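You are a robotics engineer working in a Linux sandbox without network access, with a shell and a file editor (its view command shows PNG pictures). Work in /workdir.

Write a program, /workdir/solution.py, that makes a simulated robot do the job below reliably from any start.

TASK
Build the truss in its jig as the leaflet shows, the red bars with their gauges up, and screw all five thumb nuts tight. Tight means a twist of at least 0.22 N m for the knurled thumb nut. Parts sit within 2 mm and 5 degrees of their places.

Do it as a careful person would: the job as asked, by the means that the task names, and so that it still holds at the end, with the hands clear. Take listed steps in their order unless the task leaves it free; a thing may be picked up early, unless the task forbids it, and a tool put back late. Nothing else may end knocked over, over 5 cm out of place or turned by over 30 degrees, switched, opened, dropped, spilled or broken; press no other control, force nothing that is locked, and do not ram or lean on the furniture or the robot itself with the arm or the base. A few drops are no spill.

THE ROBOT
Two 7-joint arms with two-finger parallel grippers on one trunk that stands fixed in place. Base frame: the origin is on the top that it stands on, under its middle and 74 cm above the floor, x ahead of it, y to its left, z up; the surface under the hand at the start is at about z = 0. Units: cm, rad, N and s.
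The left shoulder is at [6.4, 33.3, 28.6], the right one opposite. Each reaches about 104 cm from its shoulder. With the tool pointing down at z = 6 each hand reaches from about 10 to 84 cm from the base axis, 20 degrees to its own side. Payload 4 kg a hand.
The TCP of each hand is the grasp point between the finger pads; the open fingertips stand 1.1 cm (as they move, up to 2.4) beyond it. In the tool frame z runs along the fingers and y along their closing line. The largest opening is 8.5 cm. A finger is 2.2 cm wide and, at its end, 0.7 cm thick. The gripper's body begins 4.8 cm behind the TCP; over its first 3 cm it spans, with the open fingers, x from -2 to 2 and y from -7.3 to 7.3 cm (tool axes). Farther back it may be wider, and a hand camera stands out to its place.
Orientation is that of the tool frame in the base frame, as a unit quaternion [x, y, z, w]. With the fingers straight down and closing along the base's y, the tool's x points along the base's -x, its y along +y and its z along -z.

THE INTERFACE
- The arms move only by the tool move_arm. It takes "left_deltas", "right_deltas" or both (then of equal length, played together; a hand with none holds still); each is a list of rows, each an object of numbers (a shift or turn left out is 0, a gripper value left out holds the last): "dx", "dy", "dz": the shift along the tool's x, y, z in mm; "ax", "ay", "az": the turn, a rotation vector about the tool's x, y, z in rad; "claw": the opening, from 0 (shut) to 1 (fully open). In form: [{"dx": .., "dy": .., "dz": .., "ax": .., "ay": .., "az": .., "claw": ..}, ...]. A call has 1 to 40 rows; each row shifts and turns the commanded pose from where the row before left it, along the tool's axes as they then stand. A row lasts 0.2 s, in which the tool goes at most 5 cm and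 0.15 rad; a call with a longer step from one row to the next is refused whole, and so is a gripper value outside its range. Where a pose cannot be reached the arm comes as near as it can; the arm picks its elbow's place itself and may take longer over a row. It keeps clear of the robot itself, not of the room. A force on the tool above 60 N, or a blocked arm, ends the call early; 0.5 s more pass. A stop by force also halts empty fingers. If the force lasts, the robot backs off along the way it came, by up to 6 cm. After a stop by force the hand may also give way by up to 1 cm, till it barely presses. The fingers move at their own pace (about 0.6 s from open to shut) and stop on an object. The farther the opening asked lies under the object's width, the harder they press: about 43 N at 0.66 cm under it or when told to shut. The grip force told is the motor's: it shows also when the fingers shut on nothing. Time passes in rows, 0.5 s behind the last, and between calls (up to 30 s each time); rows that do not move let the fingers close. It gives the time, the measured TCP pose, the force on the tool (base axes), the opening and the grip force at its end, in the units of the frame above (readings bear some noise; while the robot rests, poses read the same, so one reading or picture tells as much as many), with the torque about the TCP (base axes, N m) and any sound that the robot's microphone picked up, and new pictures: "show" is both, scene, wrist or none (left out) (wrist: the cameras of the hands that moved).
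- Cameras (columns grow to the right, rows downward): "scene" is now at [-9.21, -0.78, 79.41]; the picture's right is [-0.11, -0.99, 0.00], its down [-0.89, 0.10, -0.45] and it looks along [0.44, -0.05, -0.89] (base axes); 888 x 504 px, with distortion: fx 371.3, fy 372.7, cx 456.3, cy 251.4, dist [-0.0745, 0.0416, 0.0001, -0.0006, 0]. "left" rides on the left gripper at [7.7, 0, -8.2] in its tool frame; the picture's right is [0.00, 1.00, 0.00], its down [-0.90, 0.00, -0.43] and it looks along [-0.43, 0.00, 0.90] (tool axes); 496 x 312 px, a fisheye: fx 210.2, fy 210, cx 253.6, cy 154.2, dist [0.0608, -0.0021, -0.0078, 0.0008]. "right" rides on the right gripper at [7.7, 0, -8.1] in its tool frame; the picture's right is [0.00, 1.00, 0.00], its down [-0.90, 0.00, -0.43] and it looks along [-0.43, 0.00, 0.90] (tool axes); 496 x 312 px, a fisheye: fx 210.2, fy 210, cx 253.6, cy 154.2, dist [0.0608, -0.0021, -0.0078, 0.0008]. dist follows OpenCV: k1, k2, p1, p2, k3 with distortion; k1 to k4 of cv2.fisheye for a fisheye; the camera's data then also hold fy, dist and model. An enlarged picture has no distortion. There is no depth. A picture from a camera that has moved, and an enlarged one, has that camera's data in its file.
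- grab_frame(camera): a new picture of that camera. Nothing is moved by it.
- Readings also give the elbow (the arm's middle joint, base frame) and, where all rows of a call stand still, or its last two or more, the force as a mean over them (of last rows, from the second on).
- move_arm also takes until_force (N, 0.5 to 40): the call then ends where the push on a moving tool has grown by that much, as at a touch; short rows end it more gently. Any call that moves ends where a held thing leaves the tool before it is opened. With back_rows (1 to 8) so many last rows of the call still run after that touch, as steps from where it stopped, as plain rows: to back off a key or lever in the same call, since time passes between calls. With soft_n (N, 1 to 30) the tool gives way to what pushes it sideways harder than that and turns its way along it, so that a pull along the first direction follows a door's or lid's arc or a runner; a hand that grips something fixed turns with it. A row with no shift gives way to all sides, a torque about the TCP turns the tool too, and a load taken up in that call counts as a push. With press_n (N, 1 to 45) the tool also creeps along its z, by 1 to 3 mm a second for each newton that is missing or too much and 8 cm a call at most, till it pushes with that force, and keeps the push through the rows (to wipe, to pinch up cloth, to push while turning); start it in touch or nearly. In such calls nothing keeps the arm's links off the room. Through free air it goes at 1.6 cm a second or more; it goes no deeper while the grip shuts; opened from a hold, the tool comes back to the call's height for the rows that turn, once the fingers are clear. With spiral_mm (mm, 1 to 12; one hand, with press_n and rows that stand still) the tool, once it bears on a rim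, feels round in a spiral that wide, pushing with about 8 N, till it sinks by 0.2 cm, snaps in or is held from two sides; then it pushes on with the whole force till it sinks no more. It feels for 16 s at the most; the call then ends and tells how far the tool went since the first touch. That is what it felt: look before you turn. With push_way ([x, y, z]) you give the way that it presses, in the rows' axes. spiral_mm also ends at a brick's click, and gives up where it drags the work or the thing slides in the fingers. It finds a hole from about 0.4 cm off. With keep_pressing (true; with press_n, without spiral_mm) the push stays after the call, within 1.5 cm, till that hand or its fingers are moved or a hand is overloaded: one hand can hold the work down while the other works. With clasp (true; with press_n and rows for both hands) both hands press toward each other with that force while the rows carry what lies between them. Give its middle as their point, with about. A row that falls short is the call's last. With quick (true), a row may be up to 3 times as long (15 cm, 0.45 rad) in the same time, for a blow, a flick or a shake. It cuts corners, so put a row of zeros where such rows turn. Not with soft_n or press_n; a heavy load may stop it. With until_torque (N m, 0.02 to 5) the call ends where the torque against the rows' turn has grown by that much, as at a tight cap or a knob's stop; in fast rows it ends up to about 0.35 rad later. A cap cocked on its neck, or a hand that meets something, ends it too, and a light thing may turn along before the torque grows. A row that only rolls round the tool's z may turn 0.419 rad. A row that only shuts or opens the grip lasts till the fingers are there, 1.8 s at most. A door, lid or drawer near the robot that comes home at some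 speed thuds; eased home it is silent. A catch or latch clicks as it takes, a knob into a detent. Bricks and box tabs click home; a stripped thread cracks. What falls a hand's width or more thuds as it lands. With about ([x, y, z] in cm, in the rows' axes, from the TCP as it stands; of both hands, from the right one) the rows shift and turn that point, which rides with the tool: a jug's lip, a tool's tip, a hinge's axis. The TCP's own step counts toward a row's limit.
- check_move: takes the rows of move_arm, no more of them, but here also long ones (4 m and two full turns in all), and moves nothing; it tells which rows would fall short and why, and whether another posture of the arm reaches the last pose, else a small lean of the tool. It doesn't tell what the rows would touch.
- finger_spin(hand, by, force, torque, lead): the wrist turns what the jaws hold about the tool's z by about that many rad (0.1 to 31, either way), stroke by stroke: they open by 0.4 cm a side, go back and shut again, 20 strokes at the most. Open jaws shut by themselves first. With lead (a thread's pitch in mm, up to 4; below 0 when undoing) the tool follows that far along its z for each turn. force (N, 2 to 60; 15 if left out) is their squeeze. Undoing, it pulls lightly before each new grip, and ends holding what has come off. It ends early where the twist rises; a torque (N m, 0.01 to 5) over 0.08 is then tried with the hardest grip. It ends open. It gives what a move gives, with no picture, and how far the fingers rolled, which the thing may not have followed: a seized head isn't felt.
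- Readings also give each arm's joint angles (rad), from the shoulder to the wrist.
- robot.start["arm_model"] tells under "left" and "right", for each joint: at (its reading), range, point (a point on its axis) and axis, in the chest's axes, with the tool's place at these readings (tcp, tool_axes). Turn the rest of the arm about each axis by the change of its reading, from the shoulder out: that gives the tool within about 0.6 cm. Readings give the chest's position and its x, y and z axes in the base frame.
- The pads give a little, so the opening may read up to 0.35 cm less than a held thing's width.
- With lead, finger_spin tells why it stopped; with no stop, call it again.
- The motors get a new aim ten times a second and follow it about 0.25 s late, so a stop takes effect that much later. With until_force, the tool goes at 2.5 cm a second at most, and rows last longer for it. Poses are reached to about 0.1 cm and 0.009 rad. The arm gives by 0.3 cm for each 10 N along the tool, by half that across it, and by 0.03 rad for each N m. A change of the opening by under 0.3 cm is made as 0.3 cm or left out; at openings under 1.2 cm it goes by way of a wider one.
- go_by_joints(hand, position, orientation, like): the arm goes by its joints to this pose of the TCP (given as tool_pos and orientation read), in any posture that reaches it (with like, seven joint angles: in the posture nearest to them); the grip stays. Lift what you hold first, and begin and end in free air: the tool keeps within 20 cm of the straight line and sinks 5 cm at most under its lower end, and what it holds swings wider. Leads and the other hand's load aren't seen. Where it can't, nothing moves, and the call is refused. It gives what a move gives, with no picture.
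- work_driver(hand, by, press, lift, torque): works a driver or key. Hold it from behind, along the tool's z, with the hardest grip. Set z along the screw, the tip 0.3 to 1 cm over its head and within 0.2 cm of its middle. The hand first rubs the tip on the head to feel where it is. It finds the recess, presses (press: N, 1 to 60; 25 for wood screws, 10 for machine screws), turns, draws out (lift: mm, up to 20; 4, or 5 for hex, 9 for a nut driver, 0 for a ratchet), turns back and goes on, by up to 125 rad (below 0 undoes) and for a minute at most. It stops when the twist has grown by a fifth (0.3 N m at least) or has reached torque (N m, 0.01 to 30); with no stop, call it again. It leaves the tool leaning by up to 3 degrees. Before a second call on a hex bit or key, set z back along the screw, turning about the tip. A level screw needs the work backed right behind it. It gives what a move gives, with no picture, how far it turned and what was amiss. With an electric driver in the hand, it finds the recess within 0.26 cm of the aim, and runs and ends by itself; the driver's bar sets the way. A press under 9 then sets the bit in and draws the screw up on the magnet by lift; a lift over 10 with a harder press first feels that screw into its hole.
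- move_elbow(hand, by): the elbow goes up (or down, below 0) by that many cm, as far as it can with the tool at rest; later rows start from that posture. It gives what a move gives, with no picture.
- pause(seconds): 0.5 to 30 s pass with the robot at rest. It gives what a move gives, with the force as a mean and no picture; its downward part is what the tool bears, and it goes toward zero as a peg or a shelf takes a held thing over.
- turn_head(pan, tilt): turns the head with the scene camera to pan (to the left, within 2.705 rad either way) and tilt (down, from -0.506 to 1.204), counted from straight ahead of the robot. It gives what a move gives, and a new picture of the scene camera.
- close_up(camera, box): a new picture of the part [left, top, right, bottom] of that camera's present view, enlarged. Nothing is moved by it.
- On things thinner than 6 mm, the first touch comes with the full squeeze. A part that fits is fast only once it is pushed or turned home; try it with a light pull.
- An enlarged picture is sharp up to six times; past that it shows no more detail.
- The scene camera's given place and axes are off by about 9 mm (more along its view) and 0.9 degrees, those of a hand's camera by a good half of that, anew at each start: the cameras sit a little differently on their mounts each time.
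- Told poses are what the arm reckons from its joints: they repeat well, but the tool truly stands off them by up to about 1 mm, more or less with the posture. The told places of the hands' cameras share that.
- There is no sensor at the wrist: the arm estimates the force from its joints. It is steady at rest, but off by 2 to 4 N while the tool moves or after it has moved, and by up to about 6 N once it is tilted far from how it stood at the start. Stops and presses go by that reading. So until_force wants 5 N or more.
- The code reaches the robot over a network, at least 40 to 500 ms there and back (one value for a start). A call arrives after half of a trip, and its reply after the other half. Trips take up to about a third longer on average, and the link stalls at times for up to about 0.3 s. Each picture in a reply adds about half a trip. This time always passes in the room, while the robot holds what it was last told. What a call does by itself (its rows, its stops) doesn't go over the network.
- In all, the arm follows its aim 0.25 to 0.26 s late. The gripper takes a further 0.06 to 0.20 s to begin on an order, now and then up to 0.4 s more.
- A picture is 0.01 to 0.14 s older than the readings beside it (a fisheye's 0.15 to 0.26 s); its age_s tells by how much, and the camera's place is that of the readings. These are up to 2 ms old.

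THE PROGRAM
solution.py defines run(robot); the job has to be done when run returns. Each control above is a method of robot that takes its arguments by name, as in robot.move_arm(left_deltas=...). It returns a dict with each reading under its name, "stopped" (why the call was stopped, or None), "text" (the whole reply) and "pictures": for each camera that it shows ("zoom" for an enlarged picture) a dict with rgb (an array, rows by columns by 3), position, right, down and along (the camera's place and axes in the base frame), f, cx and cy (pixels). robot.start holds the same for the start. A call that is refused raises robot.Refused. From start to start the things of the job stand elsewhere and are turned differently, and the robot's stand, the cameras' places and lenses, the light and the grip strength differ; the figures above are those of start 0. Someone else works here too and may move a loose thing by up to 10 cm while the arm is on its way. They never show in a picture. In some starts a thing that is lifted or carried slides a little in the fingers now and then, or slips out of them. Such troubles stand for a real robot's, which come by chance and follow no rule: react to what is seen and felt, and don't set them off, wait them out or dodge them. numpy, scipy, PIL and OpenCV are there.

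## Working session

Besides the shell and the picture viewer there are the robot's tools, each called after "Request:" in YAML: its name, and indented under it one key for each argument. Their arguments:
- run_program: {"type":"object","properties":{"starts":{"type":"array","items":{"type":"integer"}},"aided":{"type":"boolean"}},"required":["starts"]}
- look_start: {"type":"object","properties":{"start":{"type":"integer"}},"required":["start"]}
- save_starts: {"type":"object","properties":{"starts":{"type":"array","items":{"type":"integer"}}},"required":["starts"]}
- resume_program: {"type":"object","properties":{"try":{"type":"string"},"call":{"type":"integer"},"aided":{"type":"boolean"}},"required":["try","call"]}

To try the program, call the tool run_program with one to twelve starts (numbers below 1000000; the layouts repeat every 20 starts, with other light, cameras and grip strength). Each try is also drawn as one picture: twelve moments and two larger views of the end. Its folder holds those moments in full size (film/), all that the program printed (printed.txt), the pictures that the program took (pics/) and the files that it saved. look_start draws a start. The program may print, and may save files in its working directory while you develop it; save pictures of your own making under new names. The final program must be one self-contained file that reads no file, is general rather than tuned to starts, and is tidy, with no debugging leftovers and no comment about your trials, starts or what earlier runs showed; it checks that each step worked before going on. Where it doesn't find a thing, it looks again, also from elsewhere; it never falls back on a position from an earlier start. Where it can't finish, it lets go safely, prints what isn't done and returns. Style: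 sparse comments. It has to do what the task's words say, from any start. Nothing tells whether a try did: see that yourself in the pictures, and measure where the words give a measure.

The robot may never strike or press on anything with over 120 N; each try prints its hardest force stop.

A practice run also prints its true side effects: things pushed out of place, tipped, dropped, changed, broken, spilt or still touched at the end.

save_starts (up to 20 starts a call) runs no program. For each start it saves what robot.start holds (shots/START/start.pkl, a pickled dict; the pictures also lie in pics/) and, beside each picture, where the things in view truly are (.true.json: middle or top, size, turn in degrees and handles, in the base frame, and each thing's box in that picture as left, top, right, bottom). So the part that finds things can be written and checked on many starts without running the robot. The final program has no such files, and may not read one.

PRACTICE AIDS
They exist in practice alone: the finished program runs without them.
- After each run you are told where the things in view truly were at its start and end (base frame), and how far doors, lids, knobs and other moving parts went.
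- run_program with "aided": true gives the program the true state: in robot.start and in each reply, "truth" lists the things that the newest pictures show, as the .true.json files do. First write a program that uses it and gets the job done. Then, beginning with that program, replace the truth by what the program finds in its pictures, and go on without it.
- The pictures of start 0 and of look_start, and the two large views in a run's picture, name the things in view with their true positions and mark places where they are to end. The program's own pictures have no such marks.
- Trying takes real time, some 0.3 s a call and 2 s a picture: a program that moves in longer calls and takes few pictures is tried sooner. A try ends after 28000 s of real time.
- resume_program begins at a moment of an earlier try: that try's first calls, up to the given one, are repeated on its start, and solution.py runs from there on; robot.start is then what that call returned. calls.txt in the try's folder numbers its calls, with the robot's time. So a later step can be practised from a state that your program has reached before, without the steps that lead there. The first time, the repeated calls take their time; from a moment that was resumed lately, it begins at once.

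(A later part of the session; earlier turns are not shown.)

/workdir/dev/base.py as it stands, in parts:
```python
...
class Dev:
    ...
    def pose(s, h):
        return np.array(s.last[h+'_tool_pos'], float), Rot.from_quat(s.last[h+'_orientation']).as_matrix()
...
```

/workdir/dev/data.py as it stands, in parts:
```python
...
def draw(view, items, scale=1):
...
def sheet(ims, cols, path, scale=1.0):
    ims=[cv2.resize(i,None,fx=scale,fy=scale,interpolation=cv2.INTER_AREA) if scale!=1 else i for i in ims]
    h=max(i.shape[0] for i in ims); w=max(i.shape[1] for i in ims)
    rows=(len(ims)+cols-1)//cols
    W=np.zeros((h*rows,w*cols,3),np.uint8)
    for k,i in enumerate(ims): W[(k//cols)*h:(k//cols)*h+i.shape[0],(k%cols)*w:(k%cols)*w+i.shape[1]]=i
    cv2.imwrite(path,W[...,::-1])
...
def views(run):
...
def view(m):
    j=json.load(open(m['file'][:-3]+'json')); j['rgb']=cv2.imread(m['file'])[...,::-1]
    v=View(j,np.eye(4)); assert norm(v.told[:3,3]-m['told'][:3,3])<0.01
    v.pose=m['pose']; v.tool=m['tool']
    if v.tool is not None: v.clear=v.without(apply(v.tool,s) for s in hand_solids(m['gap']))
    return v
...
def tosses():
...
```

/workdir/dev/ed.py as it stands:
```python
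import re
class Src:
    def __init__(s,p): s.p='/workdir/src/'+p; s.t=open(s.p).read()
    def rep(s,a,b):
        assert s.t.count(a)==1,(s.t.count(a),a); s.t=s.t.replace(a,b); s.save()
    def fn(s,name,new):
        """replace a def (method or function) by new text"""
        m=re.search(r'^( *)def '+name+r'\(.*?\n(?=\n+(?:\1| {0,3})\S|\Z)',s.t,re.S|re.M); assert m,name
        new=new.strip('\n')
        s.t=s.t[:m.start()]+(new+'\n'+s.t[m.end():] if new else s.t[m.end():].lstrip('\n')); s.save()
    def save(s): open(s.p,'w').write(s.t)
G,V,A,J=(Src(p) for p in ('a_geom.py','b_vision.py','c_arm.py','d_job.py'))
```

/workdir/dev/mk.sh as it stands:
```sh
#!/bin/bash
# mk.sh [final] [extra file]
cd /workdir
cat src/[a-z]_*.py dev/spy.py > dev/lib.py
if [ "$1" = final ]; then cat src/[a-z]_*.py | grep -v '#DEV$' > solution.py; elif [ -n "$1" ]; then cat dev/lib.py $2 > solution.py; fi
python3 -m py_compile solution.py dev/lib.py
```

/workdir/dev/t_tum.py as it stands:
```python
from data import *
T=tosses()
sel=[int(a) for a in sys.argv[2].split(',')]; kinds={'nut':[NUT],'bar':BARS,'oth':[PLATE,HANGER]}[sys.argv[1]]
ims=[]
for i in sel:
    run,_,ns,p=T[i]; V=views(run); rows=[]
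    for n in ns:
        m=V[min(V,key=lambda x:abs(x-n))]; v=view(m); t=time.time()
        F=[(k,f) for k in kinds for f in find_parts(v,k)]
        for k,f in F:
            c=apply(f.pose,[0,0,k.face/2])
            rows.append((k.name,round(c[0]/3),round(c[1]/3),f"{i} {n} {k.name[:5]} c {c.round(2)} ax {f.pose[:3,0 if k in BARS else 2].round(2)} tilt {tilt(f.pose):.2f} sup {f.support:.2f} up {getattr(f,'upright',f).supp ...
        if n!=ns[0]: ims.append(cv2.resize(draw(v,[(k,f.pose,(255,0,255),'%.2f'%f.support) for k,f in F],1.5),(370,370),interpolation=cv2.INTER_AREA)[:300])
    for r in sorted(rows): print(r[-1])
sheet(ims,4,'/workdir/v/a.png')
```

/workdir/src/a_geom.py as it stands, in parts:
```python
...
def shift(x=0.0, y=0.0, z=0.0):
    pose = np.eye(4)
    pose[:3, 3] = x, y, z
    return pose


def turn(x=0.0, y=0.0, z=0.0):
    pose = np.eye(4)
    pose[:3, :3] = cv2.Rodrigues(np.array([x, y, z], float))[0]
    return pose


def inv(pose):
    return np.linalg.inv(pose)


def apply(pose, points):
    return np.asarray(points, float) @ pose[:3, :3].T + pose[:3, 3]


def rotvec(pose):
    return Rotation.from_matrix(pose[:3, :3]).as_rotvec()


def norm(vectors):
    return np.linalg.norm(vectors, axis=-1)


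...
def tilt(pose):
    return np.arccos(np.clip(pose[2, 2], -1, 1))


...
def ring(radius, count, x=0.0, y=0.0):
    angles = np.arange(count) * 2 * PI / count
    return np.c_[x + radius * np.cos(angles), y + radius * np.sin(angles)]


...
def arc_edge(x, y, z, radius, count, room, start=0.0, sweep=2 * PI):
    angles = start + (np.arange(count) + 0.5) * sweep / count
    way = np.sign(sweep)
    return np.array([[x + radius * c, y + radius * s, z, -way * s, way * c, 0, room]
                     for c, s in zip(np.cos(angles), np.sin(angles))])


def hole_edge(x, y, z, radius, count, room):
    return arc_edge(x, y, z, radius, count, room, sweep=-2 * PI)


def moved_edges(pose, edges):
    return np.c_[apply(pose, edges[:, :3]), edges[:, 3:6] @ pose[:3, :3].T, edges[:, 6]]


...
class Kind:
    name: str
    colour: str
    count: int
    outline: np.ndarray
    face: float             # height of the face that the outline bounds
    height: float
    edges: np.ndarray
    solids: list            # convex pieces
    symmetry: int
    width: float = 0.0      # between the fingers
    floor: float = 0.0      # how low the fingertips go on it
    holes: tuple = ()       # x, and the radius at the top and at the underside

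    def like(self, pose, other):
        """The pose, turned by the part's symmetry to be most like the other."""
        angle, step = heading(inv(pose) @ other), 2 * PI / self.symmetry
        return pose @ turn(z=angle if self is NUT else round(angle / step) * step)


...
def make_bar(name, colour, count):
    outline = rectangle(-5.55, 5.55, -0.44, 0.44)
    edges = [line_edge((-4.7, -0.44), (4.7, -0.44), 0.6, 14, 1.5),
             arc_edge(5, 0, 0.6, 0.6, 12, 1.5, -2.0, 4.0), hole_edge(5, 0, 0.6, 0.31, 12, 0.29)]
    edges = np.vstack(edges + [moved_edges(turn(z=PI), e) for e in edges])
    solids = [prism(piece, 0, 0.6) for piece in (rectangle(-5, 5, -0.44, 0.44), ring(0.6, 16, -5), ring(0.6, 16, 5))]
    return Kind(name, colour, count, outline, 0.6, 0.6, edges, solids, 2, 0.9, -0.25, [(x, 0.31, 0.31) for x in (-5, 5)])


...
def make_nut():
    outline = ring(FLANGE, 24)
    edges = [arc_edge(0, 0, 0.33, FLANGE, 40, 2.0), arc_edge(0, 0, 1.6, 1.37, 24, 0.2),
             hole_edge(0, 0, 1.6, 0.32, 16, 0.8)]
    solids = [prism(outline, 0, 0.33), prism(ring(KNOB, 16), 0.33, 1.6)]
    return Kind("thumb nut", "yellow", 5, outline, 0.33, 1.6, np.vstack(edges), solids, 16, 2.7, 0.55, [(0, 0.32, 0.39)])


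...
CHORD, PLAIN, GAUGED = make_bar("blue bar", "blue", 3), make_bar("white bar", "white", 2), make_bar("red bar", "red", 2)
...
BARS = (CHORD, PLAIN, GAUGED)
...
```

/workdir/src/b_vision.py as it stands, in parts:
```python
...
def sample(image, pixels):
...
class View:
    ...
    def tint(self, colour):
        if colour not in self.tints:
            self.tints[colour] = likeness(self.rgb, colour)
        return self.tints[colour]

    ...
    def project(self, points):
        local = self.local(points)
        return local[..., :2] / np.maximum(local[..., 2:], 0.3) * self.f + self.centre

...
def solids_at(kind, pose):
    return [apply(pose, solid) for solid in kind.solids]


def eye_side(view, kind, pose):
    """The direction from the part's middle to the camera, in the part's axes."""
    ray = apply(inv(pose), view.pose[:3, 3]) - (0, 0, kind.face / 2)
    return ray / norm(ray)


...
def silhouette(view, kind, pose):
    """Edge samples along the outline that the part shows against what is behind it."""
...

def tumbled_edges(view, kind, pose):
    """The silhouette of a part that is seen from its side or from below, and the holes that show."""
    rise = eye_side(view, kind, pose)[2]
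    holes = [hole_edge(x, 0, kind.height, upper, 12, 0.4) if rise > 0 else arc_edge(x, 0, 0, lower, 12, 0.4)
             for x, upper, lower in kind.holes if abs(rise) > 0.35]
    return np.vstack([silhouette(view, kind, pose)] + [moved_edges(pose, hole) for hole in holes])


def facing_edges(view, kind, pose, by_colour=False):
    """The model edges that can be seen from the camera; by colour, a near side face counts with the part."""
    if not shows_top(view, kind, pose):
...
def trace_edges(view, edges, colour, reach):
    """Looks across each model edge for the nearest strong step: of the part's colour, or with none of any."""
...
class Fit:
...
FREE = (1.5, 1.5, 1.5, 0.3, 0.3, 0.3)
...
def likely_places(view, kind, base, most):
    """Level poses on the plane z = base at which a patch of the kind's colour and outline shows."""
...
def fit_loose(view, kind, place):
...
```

View /workdir/v/a.png

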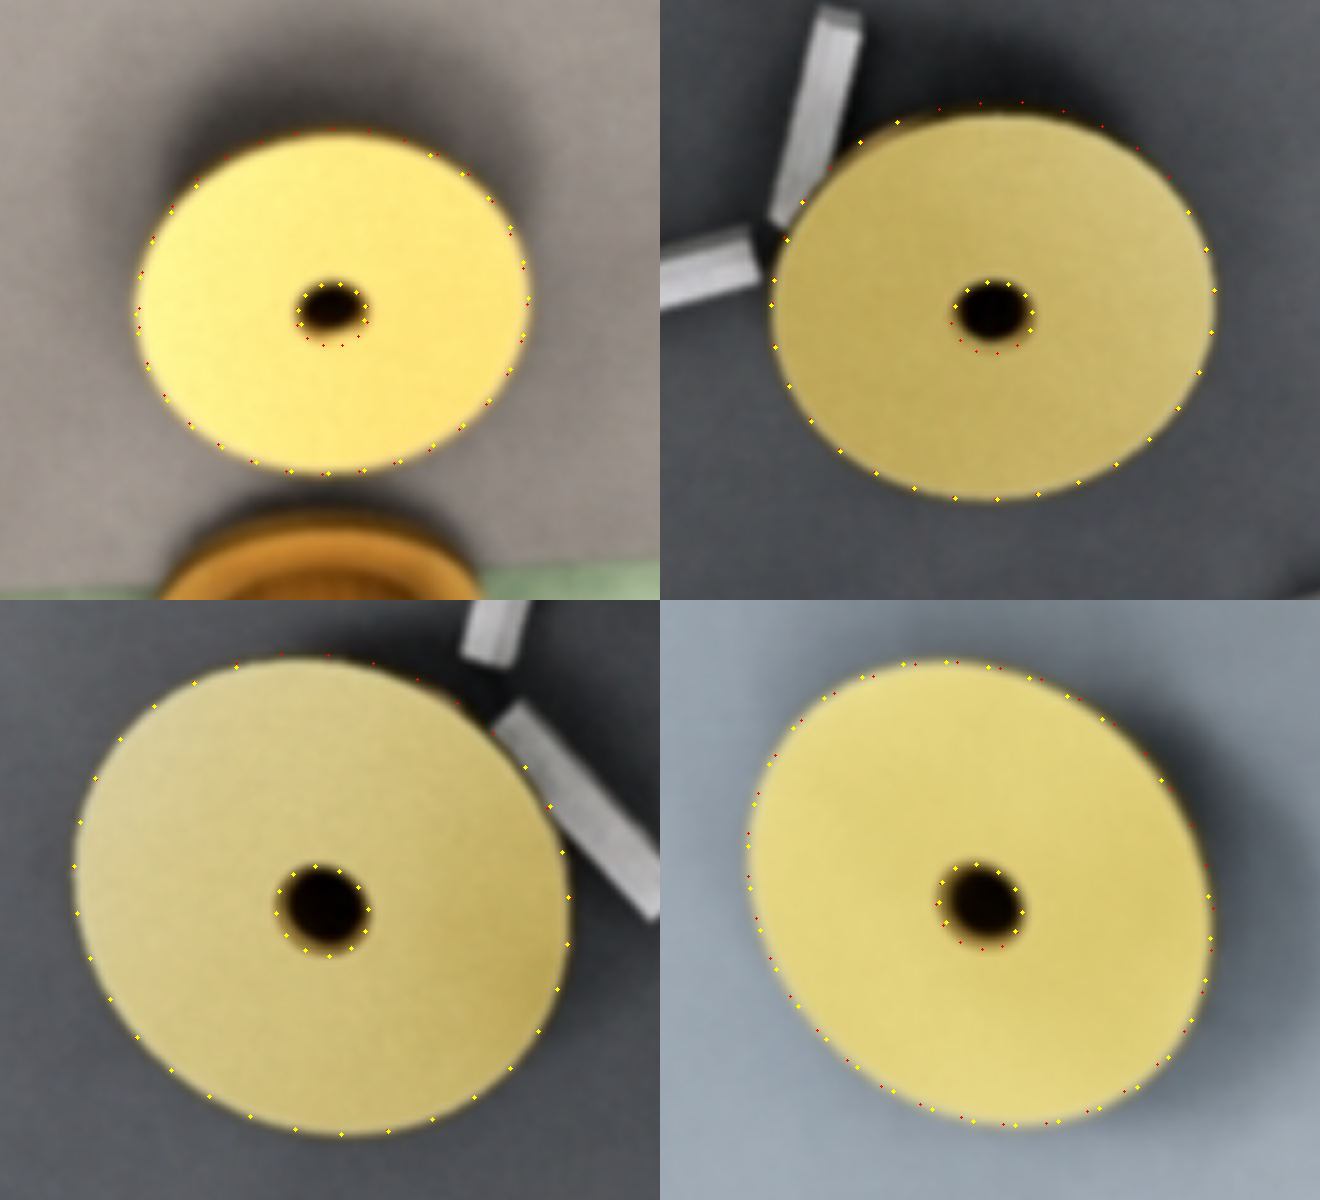

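```bash
cd /workdir/dev && export OMP_NUM_THREADS=1 && cat > e.py <<'E'
from ed import *
G.rep('''    holes: tuple = ()       # x, and the radius at the top and at the underside
''','''    holes: tuple = ()       # x, radius at the top and at the underside, room round it
''')
G.rep("[(x, 0.31, 0.31) for x in (-5, 5)]","holes")
G.rep('''ring(0.6, 16, -5), ring(0.6, 16, 5))]
''','''ring(0.6, 16, -5), ring(0.6, 16, 5))]
    holes = (-5, 0.31, 0.31, 0.29), (5, 0.31, 0.31, 0.29)
''')
G.rep("[(0, 0.32, 0.39)]","((0, 0.32, 0.36, 0.8),)")
V.fn('tumbled_edges','''
def tumbled_edges(view, kind, pose):
    """The outline of a part that is seen from its side or from below, and the holes that show."""
    rise = eye_side(view, kind, pose)[2]
    underside = moved_edges(pose, kind.edges[kind.edges[:, 6] > 1] * (1, 1, 0, -1, -1, 1, 1))
    holes = [hole_edge(x, 0, kind.height, upper, 12, room) if rise > 0 else arc_edge(x, 0, 0.05, lower, 12, room)
             for x, upper, lower, room in kind.holes if abs(rise) > 0.35]
    return np.vstack([underside if rise < -0.72 else silhouette(view, kind, pose),
                      *(moved_edges(pose, hole) for hole in holes)])
''')
E
python3 e.py && ./mk.sh && python3 t_tum.py nut 7,9,20,34,47,52,55,56,29,39,42,44 | awk '{if ($(NF-6)>0.1) print}' | sed 's/ thumb c//; s/ t [0-9.]*$//'
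```

```text
7 376 [ 23.88 -32.17   1.05] ax [-0.   -0.36  0.93] tilt 0.37 sup 0.86 up 0.86
7 376 [ 31.8  -32.74   0.64] ax [-0.   -0.25  0.97] tilt 0.26 sup 0.88 up 0.88
7 379 [ 31.95 -32.47   1.16] ax [-0.   -0.29  0.96] tilt 0.29 sup 1.00 up 1.00
7 382 [ 31.85 -32.5    0.87] ax [-0.   -0.29  0.96] tilt 0.30 sup 0.92 up 0.92
7 376 [ 32.17 -26.93   2.61] ax [ 0.01 -0.02 -1.  ] tilt 3.12 sup 1.00 up 0.93
7 379 [ 32.15 -26.99   2.4 ] ax [ 0. -0. -1.] tilt 3.14 sup 1.00 up 0.89
7 382 [ 32.09 -26.93   2.39] ax [-0.   -0.01 -1.  ] tilt 3.13 sup 0.94 up 0.58
9 422 [29.44 -1.56  1.63] ax [ 0.08 -0.72  0.69] tilt 0.81 sup 1.00 up 1.00
9 416 [29.41 -1.3   1.93] ax [-0.01 -0.99 -0.11] tilt 1.68 sup 0.78 up 0.69
20 460 [26.07  7.77  3.29] ax [ 0.51  0.73 -0.46] tilt 2.05 sup 0.82 up 0.44
20 463 [26.1   7.82  3.28] ax [ 0.51  0.73 -0.45] tilt 2.04 sup 0.80 up 0.45
20 460 [26.66 14.3   3.12] ax [-0.66 -0.06  0.75] tilt 0.72 sup 1.00 up 0.49
20 457 [29.26 14.8   2.13] ax [-0.23  0.25  0.94] tilt 0.35 sup 0.96 up 0.80
20 460 [29.16 14.77  2.26] ax [-0.15  0.25  0.96] tilt 0.30 sup 0.84 up 0.84
20 463 [29.2  14.79  2.36] ax [-0.14  0.26  0.95] tilt 0.30 sup 0.93 up 0.90
34 220 [33.43  1.36  3.03] ax [-0.01  0.01 -1.  ] tilt 3.13 sup 1.00 up 0.93
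34 223 [33.39  1.28  3.01] ax [-0.03  0.04 -1.  ] tilt 3.10 sup 0.85 up 0.59
34 226 [33.45  1.43  2.91] ax [-0.    0.01 -1.  ] tilt 3.13 sup 0.88 up 0.50
34 220 [37.94 -1.15  3.28] ax [ 0.96  0.17 -0.22] tilt 1.79 sup 0.86 up 0.54
34 223 [37.91 -1.16  3.47] ax [ 0.96  0.15 -0.21] tilt 1.79 sup 0.81 up 0.35
34 226 [37.94 -1.12  3.58] ax [ 0.97  0.15 -0.21] tilt 1.78 sup 0.97 up 0.35
47 220 [36.   12.47  3.06] ax [-0.41  0.78 -0.48] tilt 2.07 sup 0.77 up 0.62
47 223 [36.01 12.43  3.33] ax [-0.42  0.78 -0.47] tilt 2.06 sup 0.86 up 0.34
47 226 [35.99 12.51  3.4 ] ax [-0.42  0.78 -0.46] tilt 2.05 sup 0.90 up 0.28
47 220 [44.51 11.48  1.59] ax [-0. -0. -1.] tilt 3.14 sup 0.92 up 0.78
52 320 [36.06 12.67  3.13] ax [-0.42  0.77 -0.48] tilt 2.07 sup 0.92 up 0.65
52 320 [44.46 11.72  1.66] ax [-0. -0. -1.] tilt 3.14 sup 0.90 up 0.66
55 382 [22.02 20.28  2.4 ] ax [-0.53  0.64 -0.55] tilt 2.15 sup 0.81 up 0.58
55 382 [36.06 12.5   3.11] ax [-0.41  0.78 -0.47] tilt 2.07 sup 0.89 up 0.52
55 385 [35.87 12.45  3.46] ax [-0.42  0.78 -0.46] tilt 2.05 sup 0.96 up 0.48
55 382 [44.52 11.51  1.62] ax [ 0. -0. -1.] tilt 3.14 sup 0.92 up 0.78
56 401 [ 40.54 -38.68   1.91] ax [-0.03 -0.21 -0.98] tilt 2.93 sup 1.00 up 0.74
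29 400 [24.8   6.33  2.06] ax [-0.14 -0.26  0.96] tilt 0.30 sup 0.93 up 0.93
29 403 [24.82  6.28  2.34] ax [-0.18 -0.28  0.94] tilt 0.34 sup 0.98 up 0.39
29 406 [24.86  6.3   2.35] ax [-0.19 -0.3   0.94] tilt 0.36 sup 0.95 up 0.95
29 400 [33.97 -5.57  1.67] ax [ 0.02  0.03 -1.  ] tilt 3.10 sup 0.96 up 0.78
39 317 [33.6   1.6   2.92] ax [-0.03 -0.02 -1.  ] tilt 3.11 sup 1.00 up 0.70
39 323 [33.6   1.59  2.87] ax [ 0.03 -0.02 -1.  ] tilt 3.10 sup 0.78 up 0.35
39 320 [37.81 -1.12  2.82] ax [ 0.94  0.17 -0.31] tilt 1.88 sup 0.85 up 0.54
42 377 [ 32.28 -32.37   1.69] ax [-0.25 -0.03  0.97] tilt 0.26 sup 1.00 up 1.00
44 416 [ 33.45 -47.87   0.56] ax [-0.   -0.17  0.99] tilt 0.17 sup 0.96 up 0.96
44 422 [ 33.46 -47.84   0.48] ax [-0.02 -0.12  0.99] tilt 0.12 sup 0.76 up 0.76
44 416 [ 32.37 -32.38   2.47] ax [-0.01  0.01 -1.  ] tilt 3.13 sup 1.00 up 0.95
44 422 [ 32.35 -32.28   2.38] ax [-0.  0. -1.] tilt 3.14 sup 0.94 up 0.63
```

```bash
cd /workdir/dev && export OMP_NUM_THREADS=1 && cat > e.py <<'E'
from ed import *
G.rep("((0, 0.32, 0.36, 0.8),)","((0, 0.32, 0.39, 0.8),)")
V.fn('tumbled_edges','''
def tumbled_edges(view, kind, pose):
    """The outline of a part that is seen from its side or from below, and the holes that show."""
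    rise = eye_side(view, kind, pose)[2]
    if rise < -0.72:
        holes = [arc_edge(x, 0, upper - lower, (upper + lower) / 2, 12, room) for x, upper, lower, room in kind.holes]
        return moved_edges(pose, np.vstack([kind.edges[kind.edges[:, 6] > 1] * (1, 1, 0, -1, -1, 1, 1), *holes]))
    holes = [hole_edge(x, 0, kind.height, upper, 12, room) if rise > 0 else arc_edge(x, 0, 0, lower, 12, room)
             for x, upper, lower, room in kind.holes if abs(rise) > 0.35]
    return np.vstack([silhouette(view, kind, pose), *(moved_edges(pose, hole) for hole in holes)])
'''.replace("upper - lower","lower - upper"))
E
python3 e.py && ./mk.sh && python3 - <<'E'
from data import *
print([(i,t[1].name[:1]) for i,t in enumerate(tosses()) if t[1] in BARS])
E
python3 t_tum.py bar 52,20,47,9,18,55 | sed 's/ c / /'
```

```text
[(1, 'b'), (2, 'w'), (3, 'r'), (6, 'w'), (8, 'r'), (10, 'b'), (12, 'b'), (13, 'w'), (14, 'r'), (17, 'w'), (19, 'r'), (21, 'b'), (24, 'b'), (25, 'w'), (28, 'w'), (30, 'r'), (31, 'b'), (35, 'b'), (36, 'w'), (37, 'r'), (41, 'w'), (43, 'r'), (48, 'b'), (49, 'w'), (50, 'r'), (54, 'w'), (57, 'b')]
52 320 blue  [22.39 17.34  1.91] ax [-0.19  0.98 -0.05] tilt 0.05 sup 1.00 up 1.00 t 1.8
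52 320 red b [21.23  9.43  1.78] ax [ 0.99  0.13 -0.03] tilt 1.50 sup 1.00 up 0.56 t 1.8
52 323 red b [21.15  9.54  1.8 ] ax [ 0.99  0.14 -0.02] tilt 1.61 sup 0.93 up 0.58 t 1.4
52 320 red b [39.32  5.13  0.86] ax [ 0.63  0.76 -0.11] tilt 0.11 sup 0.92 up 0.92 t 1.8
52 320 white [25.91 16.67  2.13] ax [-0.54  0.84 -0.04] tilt 0.04 sup 1.00 up 1.00 t 1.8
52 320 white [ 40.05 -13.05   2.31] ax [-0.05  1.    0.02] tilt 1.26 sup 1.00 up 0.81 t 1.8
52 320 white [45.18  3.84  3.23] ax [ 0.04  0.99 -0.12] tilt 1.00 sup 0.95 up 0.56 t 1.8
20 457 blue  [30.87  4.    1.93] ax [-0.46  0.89  0.03] tilt 0.03 sup 0.87 up 0.87 t 1.9
20 457 red b [24.25 15.55  2.16] ax [ 0.66  0.67 -0.34] tilt 0.35 sup 0.88 up 0.88 t 1.9
20 460 red b [24.04 15.58  1.96] ax [ 0.81  0.59 -0.01] tilt 0.42 sup 0.92 up 0.82 t 1.6
20 457 white [32.45 10.7   2.63] ax [ 0.71  0.7  -0.08] tilt 0.08 sup 1.00 up 1.00 t 1.9
20 460 white [32.5  10.71  2.45] ax [ 0.71  0.7  -0.06] tilt 0.06 sup 0.93 up 0.93 t 1.6
47 220 blue  [21.65 20.01  1.9 ] ax [-0.08  1.   -0.05] tilt 0.05 sup 0.94 up 0.94 t 1.7
47 220 red b [39.03  4.91  1.13] ax [ 0.64  0.76 -0.05] tilt 0.05 sup 0.87 up 0.87 t 1.7
47 220 white [45.95  6.68  2.8 ] ax [-0.05  1.   -0.  ] tilt 1.44 sup 0.88 up 0.57 t 1.7
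9 416 blue  [ 42.6  -19.69   1.95] ax [ 1.   -0.04 -0.03] tilt 0.04 sup 0.88 up 0.88 t 1.6
9 416 blue  [41.96 -3.43  1.42] ax [ 0.98  0.17 -0.12] tilt 1.45 sup 1.00 up 0.83 t 1.6
9 416 red b [27.59  3.98  1.75] ax [-0.47  0.87  0.15] tilt 0.15 sup 0.94 up 0.94 t 1.6
9 419 white [24.59 -1.29  0.91] ax [0.94 0.32 0.08] tilt 1.63 sup 0.88 up 0.42 t 1.5
9 416 white [29.64 15.62  2.84] ax [ 0.71  0.7  -0.08] tilt 0.09 sup 1.00 up 1.00 t 1.6
9 416 white [ 39.41 -13.04   2.09] ax [-0.    1.    0.01] tilt 1.42 sup 1.00 up 0.83 t 1.6
9 416 white [ 45.41 -13.19   1.93] ax [ 0.  1. -0.] tilt 1.18 sup 1.00 up 0.77 t 1.6
18 414 white [32.46 10.7   2.57] ax [ 0.71  0.7  -0.05] tilt 0.05 sup 1.00 up 1.00 t 1.8
18 417 white [32.46 10.68  2.61] ax [ 0.71  0.7  -0.07] tilt 0.07 sup 0.93 up 0.93 t 1.4
18 420 white [32.46 10.7   2.52] ax [ 0.71  0.7  -0.07] tilt 0.07 sup 0.91 up 0.91 t 1.2
55 382 red b [21.3   9.36  2.11] ax [0.99 0.13 0.01] tilt 1.55 sup 0.93 up 0.63 t 1.6
55 388 red b [21.15  9.28  1.8 ] ax [ 0.99  0.12 -0.02] tilt 1.51 sup 0.87 up 0.46 t 1.2
55 382 red b [39.17  4.92  1.01] ax [ 0.64  0.77 -0.08] tilt 0.08 sup 0.92 up 0.92 t 1.6
55 382 white [21.04  6.31  2.54] ax [0.3  0.95 0.13] tilt 0.13 sup 0.98 up 0.98 t 1.6
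55 382 white [26.05 16.37  1.76] ax [-0.54  0.82 -0.18] tilt 0.18 sup 0.96 up 0.96 t 1.6
```

View /workdir/v/a.png

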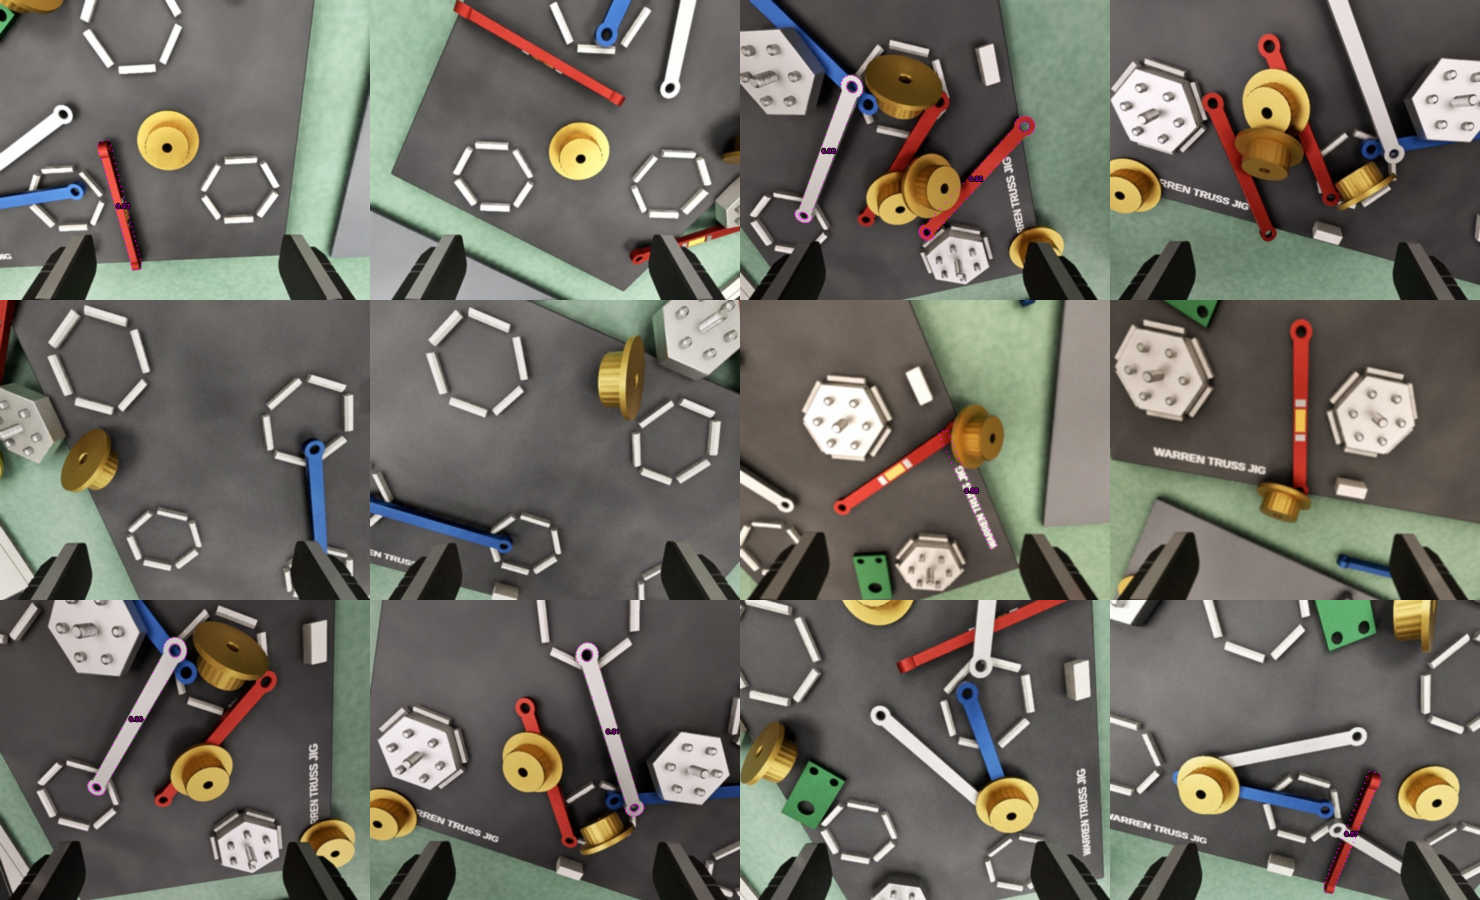

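```bash
cd /workdir/dev && export OMP_NUM_THREADS=1 && cat > t.py <<'E'
from data import *
def stats(v,k,f):
    line=lambda xs: sample(v.tint(k.colour),v.project(apply(f.pose,[[x,0,.3] for x in xs])))
    t=line(np.linspace(-4.4,4.4,45))
    return f"{k.name[:3]} {apply(f.pose,[0,0,.3]).round(1)} tilt {tilt(f.pose):.2f} pitch {f.pose[2,0]:.2f} sup {f.support:.2f} up {getattr(f,'upright',f).support:.2f} seen {f.seen:.2f} tint {np.percentile(t,[15,50,85]).round(2)} ends {(line([-6.3,6.3])-np.median(t)).round(2)}"
ims=[]
for run,n,k in (('014_start34',200,CHORD),('014_start34',216,CHORD),('014_start47',213,CHORD),('014_start47',229,CHORD),(9,1,PLAIN),(9,0,PLAIN),(9,2,GAUGED),(52,2,GAUGED),(55,2,PLAIN)):
    if type(run) is int: T=tosses()[run]; run,n=T[0],T[2][n]
    V=views(run); v=view(V[min(V,key=lambda x:abs(x-n))]); print(run,n); F=[]
    for rise in (0,2):
      for pl in likely_places(v,k,1.6+rise,5):
        f=fit_loose(v,k,pl)
        if f: print('  ',rise,stats(v,k,f)); F.append(f)
    im=draw(v,[(k,f.pose,(255,0,255),'%.2f'%f.support) for f in F],1.5); ims.append(cv2.resize(im,None,fx=480/im.shape[1],fy=480/im.shape[1],interpolation=cv2.INTER_AREA)[:360])
sheet(ims,3,'/workdir/v/a.png')
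E
python3 t.py
```

```text
014_start34 200
   0 blu [24.   4.   2.7] tilt 0.08 pitch 0.08 sup 0.96 up 0.96 seen 1.00 tint [0.95 1.01 1.05] ends [ 0.06 -1.08]
   0 blu [21.9 20.3  2. ] tilt 0.02 pitch 0.02 sup 0.96 up 0.96 seen 1.00 tint [0.76 0.82 0.93] ends [-0.84 -0.86]
   2 blu [23.9  4.1  4. ] tilt 0.01 pitch 0.01 sup 0.94 up 0.94 seen 1.00 tint [0.94 1.   1.03] ends [-1.31 -1.06]
   2 blu [21.9 20.3  2.6] tilt 0.04 pitch 0.04 sup 1.00 up 1.00 seen 1.00 tint [0.76 0.82 0.93] ends [-0.84 -0.86]
014_start34 216
   0 blu [24.   3.7  2.7] tilt 2.11 pitch -0.22 sup 0.80 up 0.57 seen 1.00 tint [0.87 0.88 0.91] ends [-1.39 -0.91]
   2 blu [24.1  4.1  3.9] tilt 1.96 pitch -0.13 sup 0.83 up 0.66 seen 1.00 tint [0.88 0.9  0.92] ends [-2.64 -0.95]
014_start47 213
   0 blu [26.6 14.9  2.8] tilt 0.03 pitch 0.03 sup 0.92 up 0.92 seen 1.00 tint [0.99 1.02 1.05] ends [-1.04 -1.06]
   0 blu [37.3  2.6  2.2] tilt 0.03 pitch 0.03 sup 0.96 up 0.96 seen 1.00 tint [0.9  0.94 0.97] ends [ 0.11 -0.89]
   0 blu [26.3  1.9  2.1] tilt 0.10 pitch 0.09 sup 0.92 up 0.92 seen 0.75 tint [0.98 0.99 1.01] ends [-1.03 -1.02]
   2 blu [37.3  2.7  3.5] tilt 0.07 pitch -0.07 sup 1.00 up 1.00 seen 1.00 tint [0.9  0.94 0.96] ends [-0.9  -0.89]
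   2 blu [26.8 15.   3.1] tilt 0.07 pitch -0.07 sup 0.90 up 0.90 seen 1.00 tint [0.99 1.01 1.04] ends [-1.04 -1.05]
   2 blu [26.9  2.1  3.4] tilt 0.05 pitch 0.05 sup 0.94 up 0.94 seen 0.69 tint [0.97 0.99 1.  ] ends [-1.12 -1.02]
014_start47 229
   0 blu [37.1  1.4  1.6] tilt 2.14 pitch -0.19 sup 0.81 up 0.58 seen 1.00 tint [0.89 0.92 0.98] ends [-0.87  0.07]
   0 blu [26.4  1.6  2.6] tilt 0.09 pitch 0.09 sup 1.00 up 1.00 seen 0.30 tint [1.02 1.03 1.04] ends [-1.05 -1.02]
   2 blu [37.3  2.6  3.6] tilt 1.94 pitch -0.06 sup 0.88 up 0.63 seen 1.00 tint [0.88 0.94 0.98] ends [-0.88 -0.89]
   2 blu [27.6  2.2  4.5] tilt 0.87 pitch -0.03 sup 1.00 up 0.31 seen 0.45 tint [1.   1.02 1.03] ends [-1.02 -1.02]
015_start101 419
   0 whi [24.6 -1.3  0.9] tilt 1.63 pitch 0.08 sup 0.88 up 0.42 seen 1.00 tint [4.31 5.38 5.51] ends [-0.85 -1.15]
   0 whi [29.6 15.7  2.3] tilt 0.07 pitch 0.07 sup 0.82 up 0.82 seen 0.43 tint [4.26 4.67 5.54] ends [ 0.03 -0.03]
   2 whi [30.2 15.   3.4] tilt 0.05 pitch 0.05 sup 0.78 up 0.78 seen 0.42 tint [4.27 4.66 5.54] ends [ 0.05 -0.05]
015_start101 416
   0 whi [29.6 15.6  2.8] tilt 0.09 pitch -0.08 sup 1.00 up 1.00 seen 1.00 tint [5.54 5.55 5.56] ends [-0.92 -1.05]
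   0 whi [ 45.4 -13.2   1.9] tilt 1.18 pitch -0.00 sup 1.00 up 0.77 seen 1.00 tint [5.12 5.13 5.14] ends [-0.98 -0.29]
   0 whi [ 39.4 -13.    2.1] tilt 1.42 pitch 0.01 sup 1.00 up 0.83 seen 1.00 tint [5.07 5.09 5.11] ends [-0.97 -0.39]
   0 whi [39.1 16.1  2.9] tilt 0.03 pitch -0.03 sup 1.00 up 1.00 seen 0.56 tint [5.43 5.45 5.49] ends [-0.89 -1.29]
   0 whi [25.  -1.1  2.1] tilt 1.31 pitch 0.19 sup 0.88 up 0.73 seen 1.00 tint [4.5  5.38 5.43] ends [-0.88 -0.98]
   2 whi [29.8 15.4  3.6] tilt 0.19 pitch -0.18 sup 1.00 up 1.00 seen 1.00 tint [5.54 5.55 5.56] ends [-0.92 -1.05]
   2 whi [ 44.1 -10.7   4.4] tilt 1.02 pitch 0.01 sup 0.90 up 0.69 seen 1.00 tint [5.12 5.13 5.14] ends [-0.85 -0.15]
   2 whi [39.  16.   3.6] tilt 0.02 pitch 0.02 sup 1.00 up 1.00 seen 0.55 tint [5.43 5.45 5.49] ends [-0.89 -1.06]
   2 whi [ 38.8 -10.9   4.1] tilt 1.35 pitch 0.02 sup 0.96 up 0.67 seen 1.00 tint [5.07 5.09 5.11] ends [-0.96 -0.32]
   2 whi [49.6  6.5  4.1] tilt 0.97 pitch -0.05 sup 0.86 up 0.36 seen 1.00 tint [5.43 5.44 5.46] ends [ 0.02 -0.01]
015_start101 422
   0 red [27.6  4.   1.8] tilt 0.01 pitch 0.01 sup 0.74 up 0.74 seen 1.00 tint [-0.21  0.87  0.91] ends [-1.4  -0.86]
015_start114 326
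   2 red [21.2  9.4  2. ] tilt 1.40 pitch 0.04 sup 0.80 up 0.33 seen 0.98 tint [0.81 0.82 0.84] ends [-1.12 -0.81]
015_start114 388
   0 whi [25.8 16.5  1.3] tilt 0.10 pitch -0.10 sup 0.72 up 0.72 seen 1.00 tint [5.46 5.49 5.51] ends [-0.72 -0.34]
   2 whi [26.2 17.2  3.5] tilt 1.70 pitch -0.02 sup 0.78 up 0.66 seen 1.00 tint [5.02 5.49 5.51] ends [-0.7  -0.82]
```

View /workdir/v/a.png

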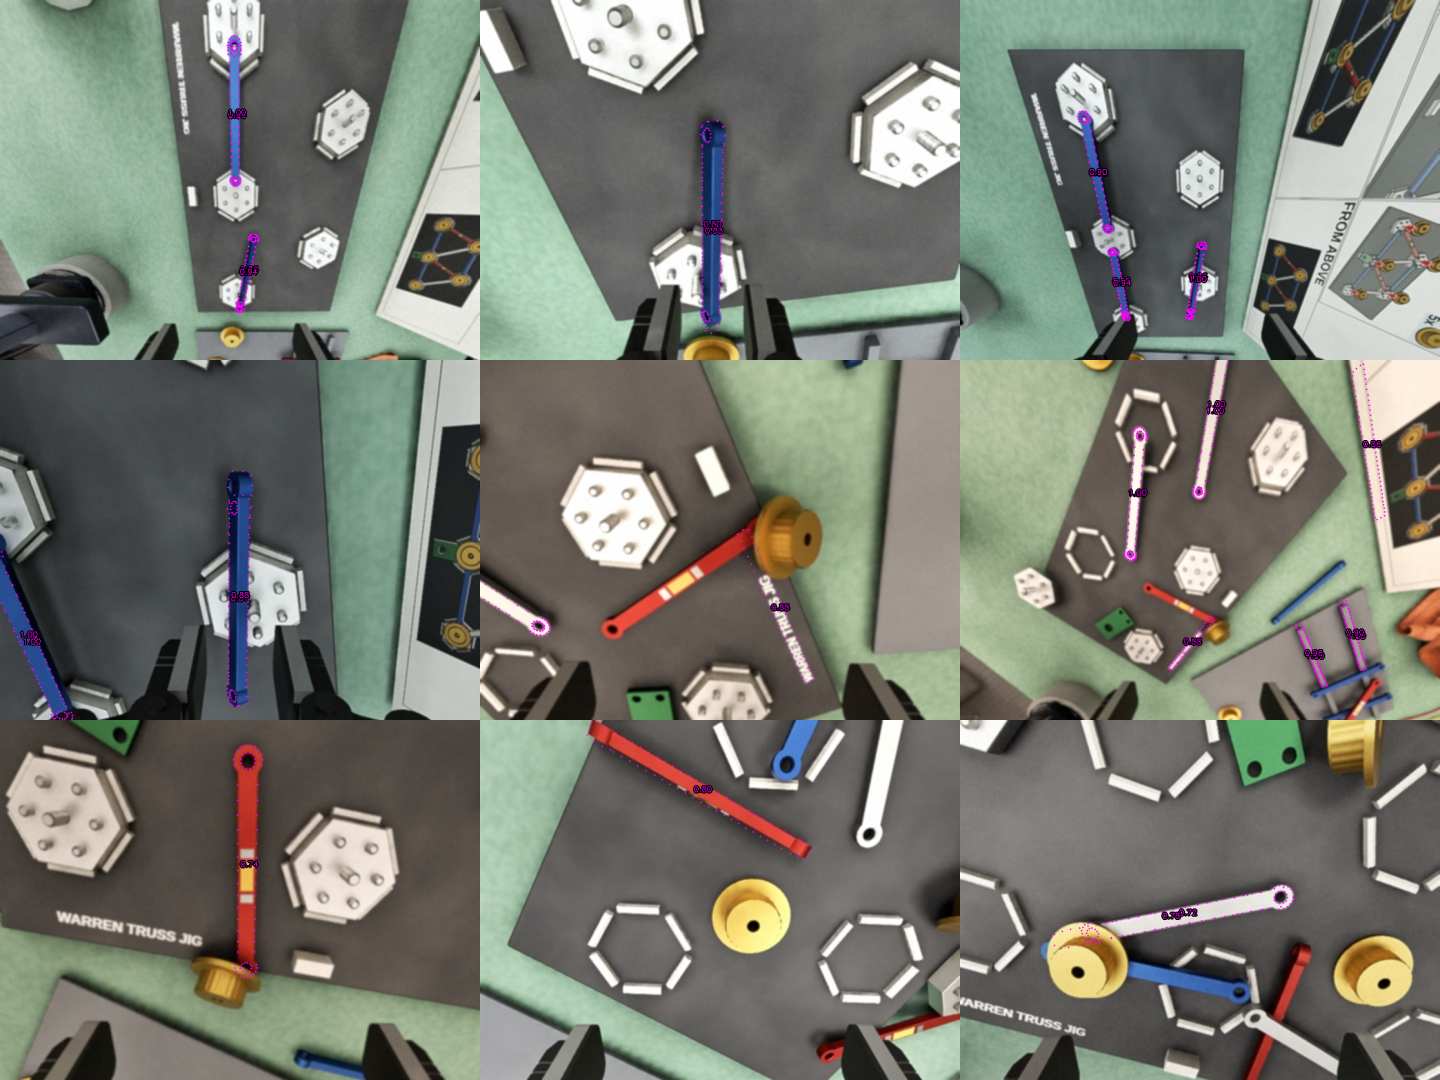

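```bash
cd /workdir/dev && export OMP_NUM_THREADS=1 && cat > e.py <<'E'
from ed import *
V.fn('silhouette','''
def silhouette(view, kind, pose):
    """Edge samples along the outline that the part shows against what is behind it."""
    loops, edges = [], []
    for solid in solids_at(kind, pose):
        hull = cv2.convexHull(np.float32(view.project(solid)), clockwise=True, returnPoints=False)[:, 0]
        loops.append(solid[[*hull, hull[0]]])
    for loop in loops:
        lengths = np.r_[0, norm(np.diff(view.project(loop), axis=0)).cumsum()]
        stops = np.linspace(0, lengths[-1], int(14 + 3 * norm(np.ptp(loop, axis=0))), endpoint=False)
        points, ahead = (np.array([np.interp(stops + step, lengths, axis) for axis in loop.T]).T for step in (0, 0.01))
        free = np.ones(len(points), bool)
        for other in (np.float32(view.project(other)) for other in loops if other is not loop):
            free &= [cv2.pointPolygonTest(other, pixel, False) < 0 for pixel in view.project(points)]
        along = (ahead - points) / (norm(ahead - points)[:, None] + 1e-12)
        edges.append(np.c_[points, along, np.full(len(points), 2.0)][free])
    return np.vstack(edges)
''')
V.fn('fit_pose','''
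def match_edges(view, kind, pose, colour, reach, clear):
    """Model points, the edges found for them with their normals, which were found, and the share that is visible."""
    edges = facing_edges(view, kind, pose, colour)
    size = edges[:, 6] * view.f / np.maximum(view.local(edges[:, :3])[:, 2], 1.0)
    edges = edges[(size > max(1.5 * reach, 3.5)) | (edges[:, 6] > 1)]
    visible = sample(clear, view.project(edges[:, :3])) > 0
    if visible.sum() < 10:
        return None
    return apply(inv(pose), edges[visible, :3]), *trace_edges(view, edges[visible], colour, reach), visible.mean()


def fit_pose(view, kind, guess, slack=FREE, search=0.5, clear=None, frame=None, start=None, beside=None):
    """Fits a model's edges to a view and any other beside it. slack is the doubt about the guess, in frame's axes."""
    masked = [(beside, beside.clear)] if beside else []
    masked.append((view, view.clear if clear is None else clear))
    frame = guess @ shift(z=kind.face) if frame is None else frame
    stiffness = np.diag(1 / np.square(slack))
    pose = guess if start is None else start
    scale = view.f / max(view.local(frame[:3, 3])[2], 5.0)
    reach = max(search * scale, 3.0)
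    stages = []
    while reach > 2.9:
        stages.append((kind.colour, reach))
        reach *= 0.65
    for colour, reach in stages + [(None, 2.5), (None, 2.0)]:
        matches = {eye: match_edges(eye, kind, pose, colour, reach, mask) for eye, mask in masked}
        if not all(matches.values()):
            if colour:
                continue
            return Fit(pose)
        for spread in (reach / 2, reach / 3, reach / 4):
            moved = inv(frame) @ pose @ inv(guess) @ frame
            curvature, gradient, shares = stiffness.copy(), stiffness @ np.r_[moved[:3, 3], rotvec(moved)], []
            for eye, (model, targets, normals, found, seen) in matches.items():
                points = apply(pose, model)
                local = eye.local(points)
                error = ((eye.project(points) - targets) * normals).sum(1)
                slope = np.c_[normals, -(normals * local[:, :2]).sum(1) / local[:, 2]] * eye.f / local[:, 2:]
                slope = slope @ eye.pose[:3, :3].T @ frame[:3, :3]
                jacobian = np.c_[slope, np.cross(apply(inv(frame), points) - moved[:3, 3], slope)]
                weighted = jacobian.T * found / (1 + (error / spread) ** 2) ** 2 / (reach / 2.5) ** 2
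                curvature += weighted @ jacobian
                gradient += weighted @ error
                good = found & (np.abs(error) < max(0.9, 0.03 * scale))
                shares.append((good.mean(), seen))
            step = -np.linalg.solve(curvature, gradient)
            moved[:3, :3] = turn(*step[3:])[:3, :3] @ moved[:3, :3]
            moved[:3, 3] += step[:3]
            pose = frame @ moved @ inv(frame) @ guess
    return Fit(pose, *np.mean(shares, 0), (model[good], targets[good], normals[good]))
''')
E
python3 e.py && ./mk.sh && python3 t.py | cut -c1-130
```

```text
014_start34 200
   0 blu [24.   4.   2.7] tilt 0.08 pitch 0.08 sup 0.96 up 0.96 seen 1.00 tint [0.95 1.01 1.05] ends [ 0.06 -1.08]
   0 blu [21.9 20.3  2. ] tilt 0.02 pitch 0.02 sup 0.96 up 0.96 seen 1.00 tint [0.76 0.82 0.93] ends [-0.84 -0.86]
   2 blu [23.9  4.1  4. ] tilt 0.01 pitch 0.01 sup 0.94 up 0.94 seen 1.00 tint [0.94 1.   1.03] ends [-1.31 -1.06]
   2 blu [21.9 20.3  2.6] tilt 0.04 pitch 0.04 sup 1.00 up 1.00 seen 1.00 tint [0.76 0.82 0.93] ends [-0.84 -0.86]
014_start34 216
   2 blu [24.   3.7  2.7] tilt 2.12 pitch -0.21 sup 0.83 up 0.66 seen 1.00 tint [0.86 0.88 0.9 ] ends [-1.31 -0.91]
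014_start47 213
   0 blu [26.6 14.9  2.8] tilt 0.03 pitch 0.03 sup 0.92 up 0.92 seen 1.00 tint [0.99 1.02 1.05] ends [-1.04 -1.06]
   0 blu [37.3  2.6  2.2] tilt 0.03 pitch 0.03 sup 0.96 up 0.96 seen 1.00 tint [0.9  0.94 0.97] ends [ 0.11 -0.89]
   0 blu [26.3  1.9  2.1] tilt 0.10 pitch 0.09 sup 0.92 up 0.92 seen 0.75 tint [0.98 0.99 1.01] ends [-1.03 -1.02]
   2 blu [37.3  2.7  3.5] tilt 0.07 pitch -0.07 sup 1.00 up 1.00 seen 1.00 tint [0.9  0.94 0.96] ends [-0.9  -0.89]
   2 blu [26.8 15.   3.1] tilt 0.07 pitch -0.07 sup 0.90 up 0.90 seen 1.00 tint [0.99 1.01 1.04] ends [-1.04 -1.05]
   2 blu [26.9  2.1  3.4] tilt 0.05 pitch 0.05 sup 0.94 up 0.94 seen 0.69 tint [0.97 0.99 1.  ] ends [-1.12 -1.02]
014_start47 229
   0 blu [26.4  1.6  2.6] tilt 0.09 pitch 0.09 sup 1.00 up 1.00 seen 0.30 tint [1.02 1.03 1.04] ends [-1.05 -1.02]
   2 blu [37.3  2.6  3.4] tilt 2.01 pitch -0.11 sup 0.87 up 0.63 seen 1.00 tint [0.89 0.91 0.97] ends [-0.86 -0.87]
   2 blu [27.6  2.2  4.5] tilt 0.87 pitch -0.01 sup 1.00 up 0.31 seen 0.35 tint [1.   1.02 1.03] ends [-1.03 -1.02]
015_start101 419
   0 whi [24.5 -1.3  0.7] tilt 1.63 pitch 0.05 sup 0.81 up 0.42 seen 1.00 tint [4.28 5.37 5.51] ends [-0.84 -1.14]
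   0 whi [29.6 15.7  2.3] tilt 0.07 pitch 0.07 sup 0.82 up 0.82 seen 0.43 tint [4.26 4.67 5.54] ends [ 0.03 -0.03]
   2 whi [30.2 15.   3.4] tilt 0.05 pitch 0.05 sup 0.78 up 0.78 seen 0.42 tint [4.27 4.66 5.54] ends [ 0.05 -0.05]
015_start101 416
   0 whi [29.6 15.6  2.8] tilt 0.09 pitch -0.08 sup 1.00 up 1.00 seen 1.00 tint [5.54 5.55 5.56] ends [-0.92 -1.05]
   0 whi [ 45.4 -13.1   2. ] tilt 1.17 pitch 0.00 sup 0.97 up 0.77 seen 1.00 tint [5.12 5.13 5.14] ends [-0.99 -0.29]
   0 whi [ 39.4 -13.1   2. ] tilt 1.42 pitch 0.01 sup 0.98 up 0.83 seen 1.00 tint [5.07 5.09 5.11] ends [-0.98 -0.39]
   0 whi [39.1 16.1  2.9] tilt 0.03 pitch -0.03 sup 1.00 up 1.00 seen 0.56 tint [5.43 5.45 5.49] ends [-0.89 -1.29]
   0 whi [25.  -1.1  2.3] tilt 1.31 pitch 0.20 sup 0.88 up 0.73 seen 1.00 tint [4.59 5.38 5.43] ends [-0.87 -1.  ]
   2 whi [29.8 15.4  3.6] tilt 0.19 pitch -0.18 sup 1.00 up 1.00 seen 1.00 tint [5.54 5.55 5.56] ends [-0.92 -1.05]
   2 whi [ 44.1 -10.8   4.2] tilt 1.01 pitch 0.01 sup 0.87 up 0.69 seen 1.00 tint [5.12 5.13 5.14] ends [-0.92 -0.17]
   2 whi [39.  16.   3.6] tilt 0.02 pitch 0.02 sup 1.00 up 1.00 seen 0.55 tint [5.43 5.45 5.49] ends [-0.89 -1.06]
   2 whi [ 38.7 -11.3   4.3] tilt 1.33 pitch 0.13 sup 0.98 up 0.67 seen 1.00 tint [5.07 5.09 5.11] ends [-0.93 -0.42]
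015_start101 422
   0 red [27.6  4.   1.8] tilt 0.01 pitch 0.01 sup 0.74 up 0.74 seen 1.00 tint [-0.21  0.87  0.91] ends [-1.4  -0.86]
015_start114 326
   0 red [21.2  9.4  2. ] tilt 1.60 pitch 0.04 sup 0.77 up 0.47 seen 0.97 tint [0.81 0.82 0.83] ends [-1.11 -0.81]
015_start114 388
   0 whi [25.8 16.5  1.3] tilt 0.10 pitch -0.10 sup 0.72 up 0.72 seen 1.00 tint [5.46 5.49 5.51] ends [-0.72 -0.34]
```

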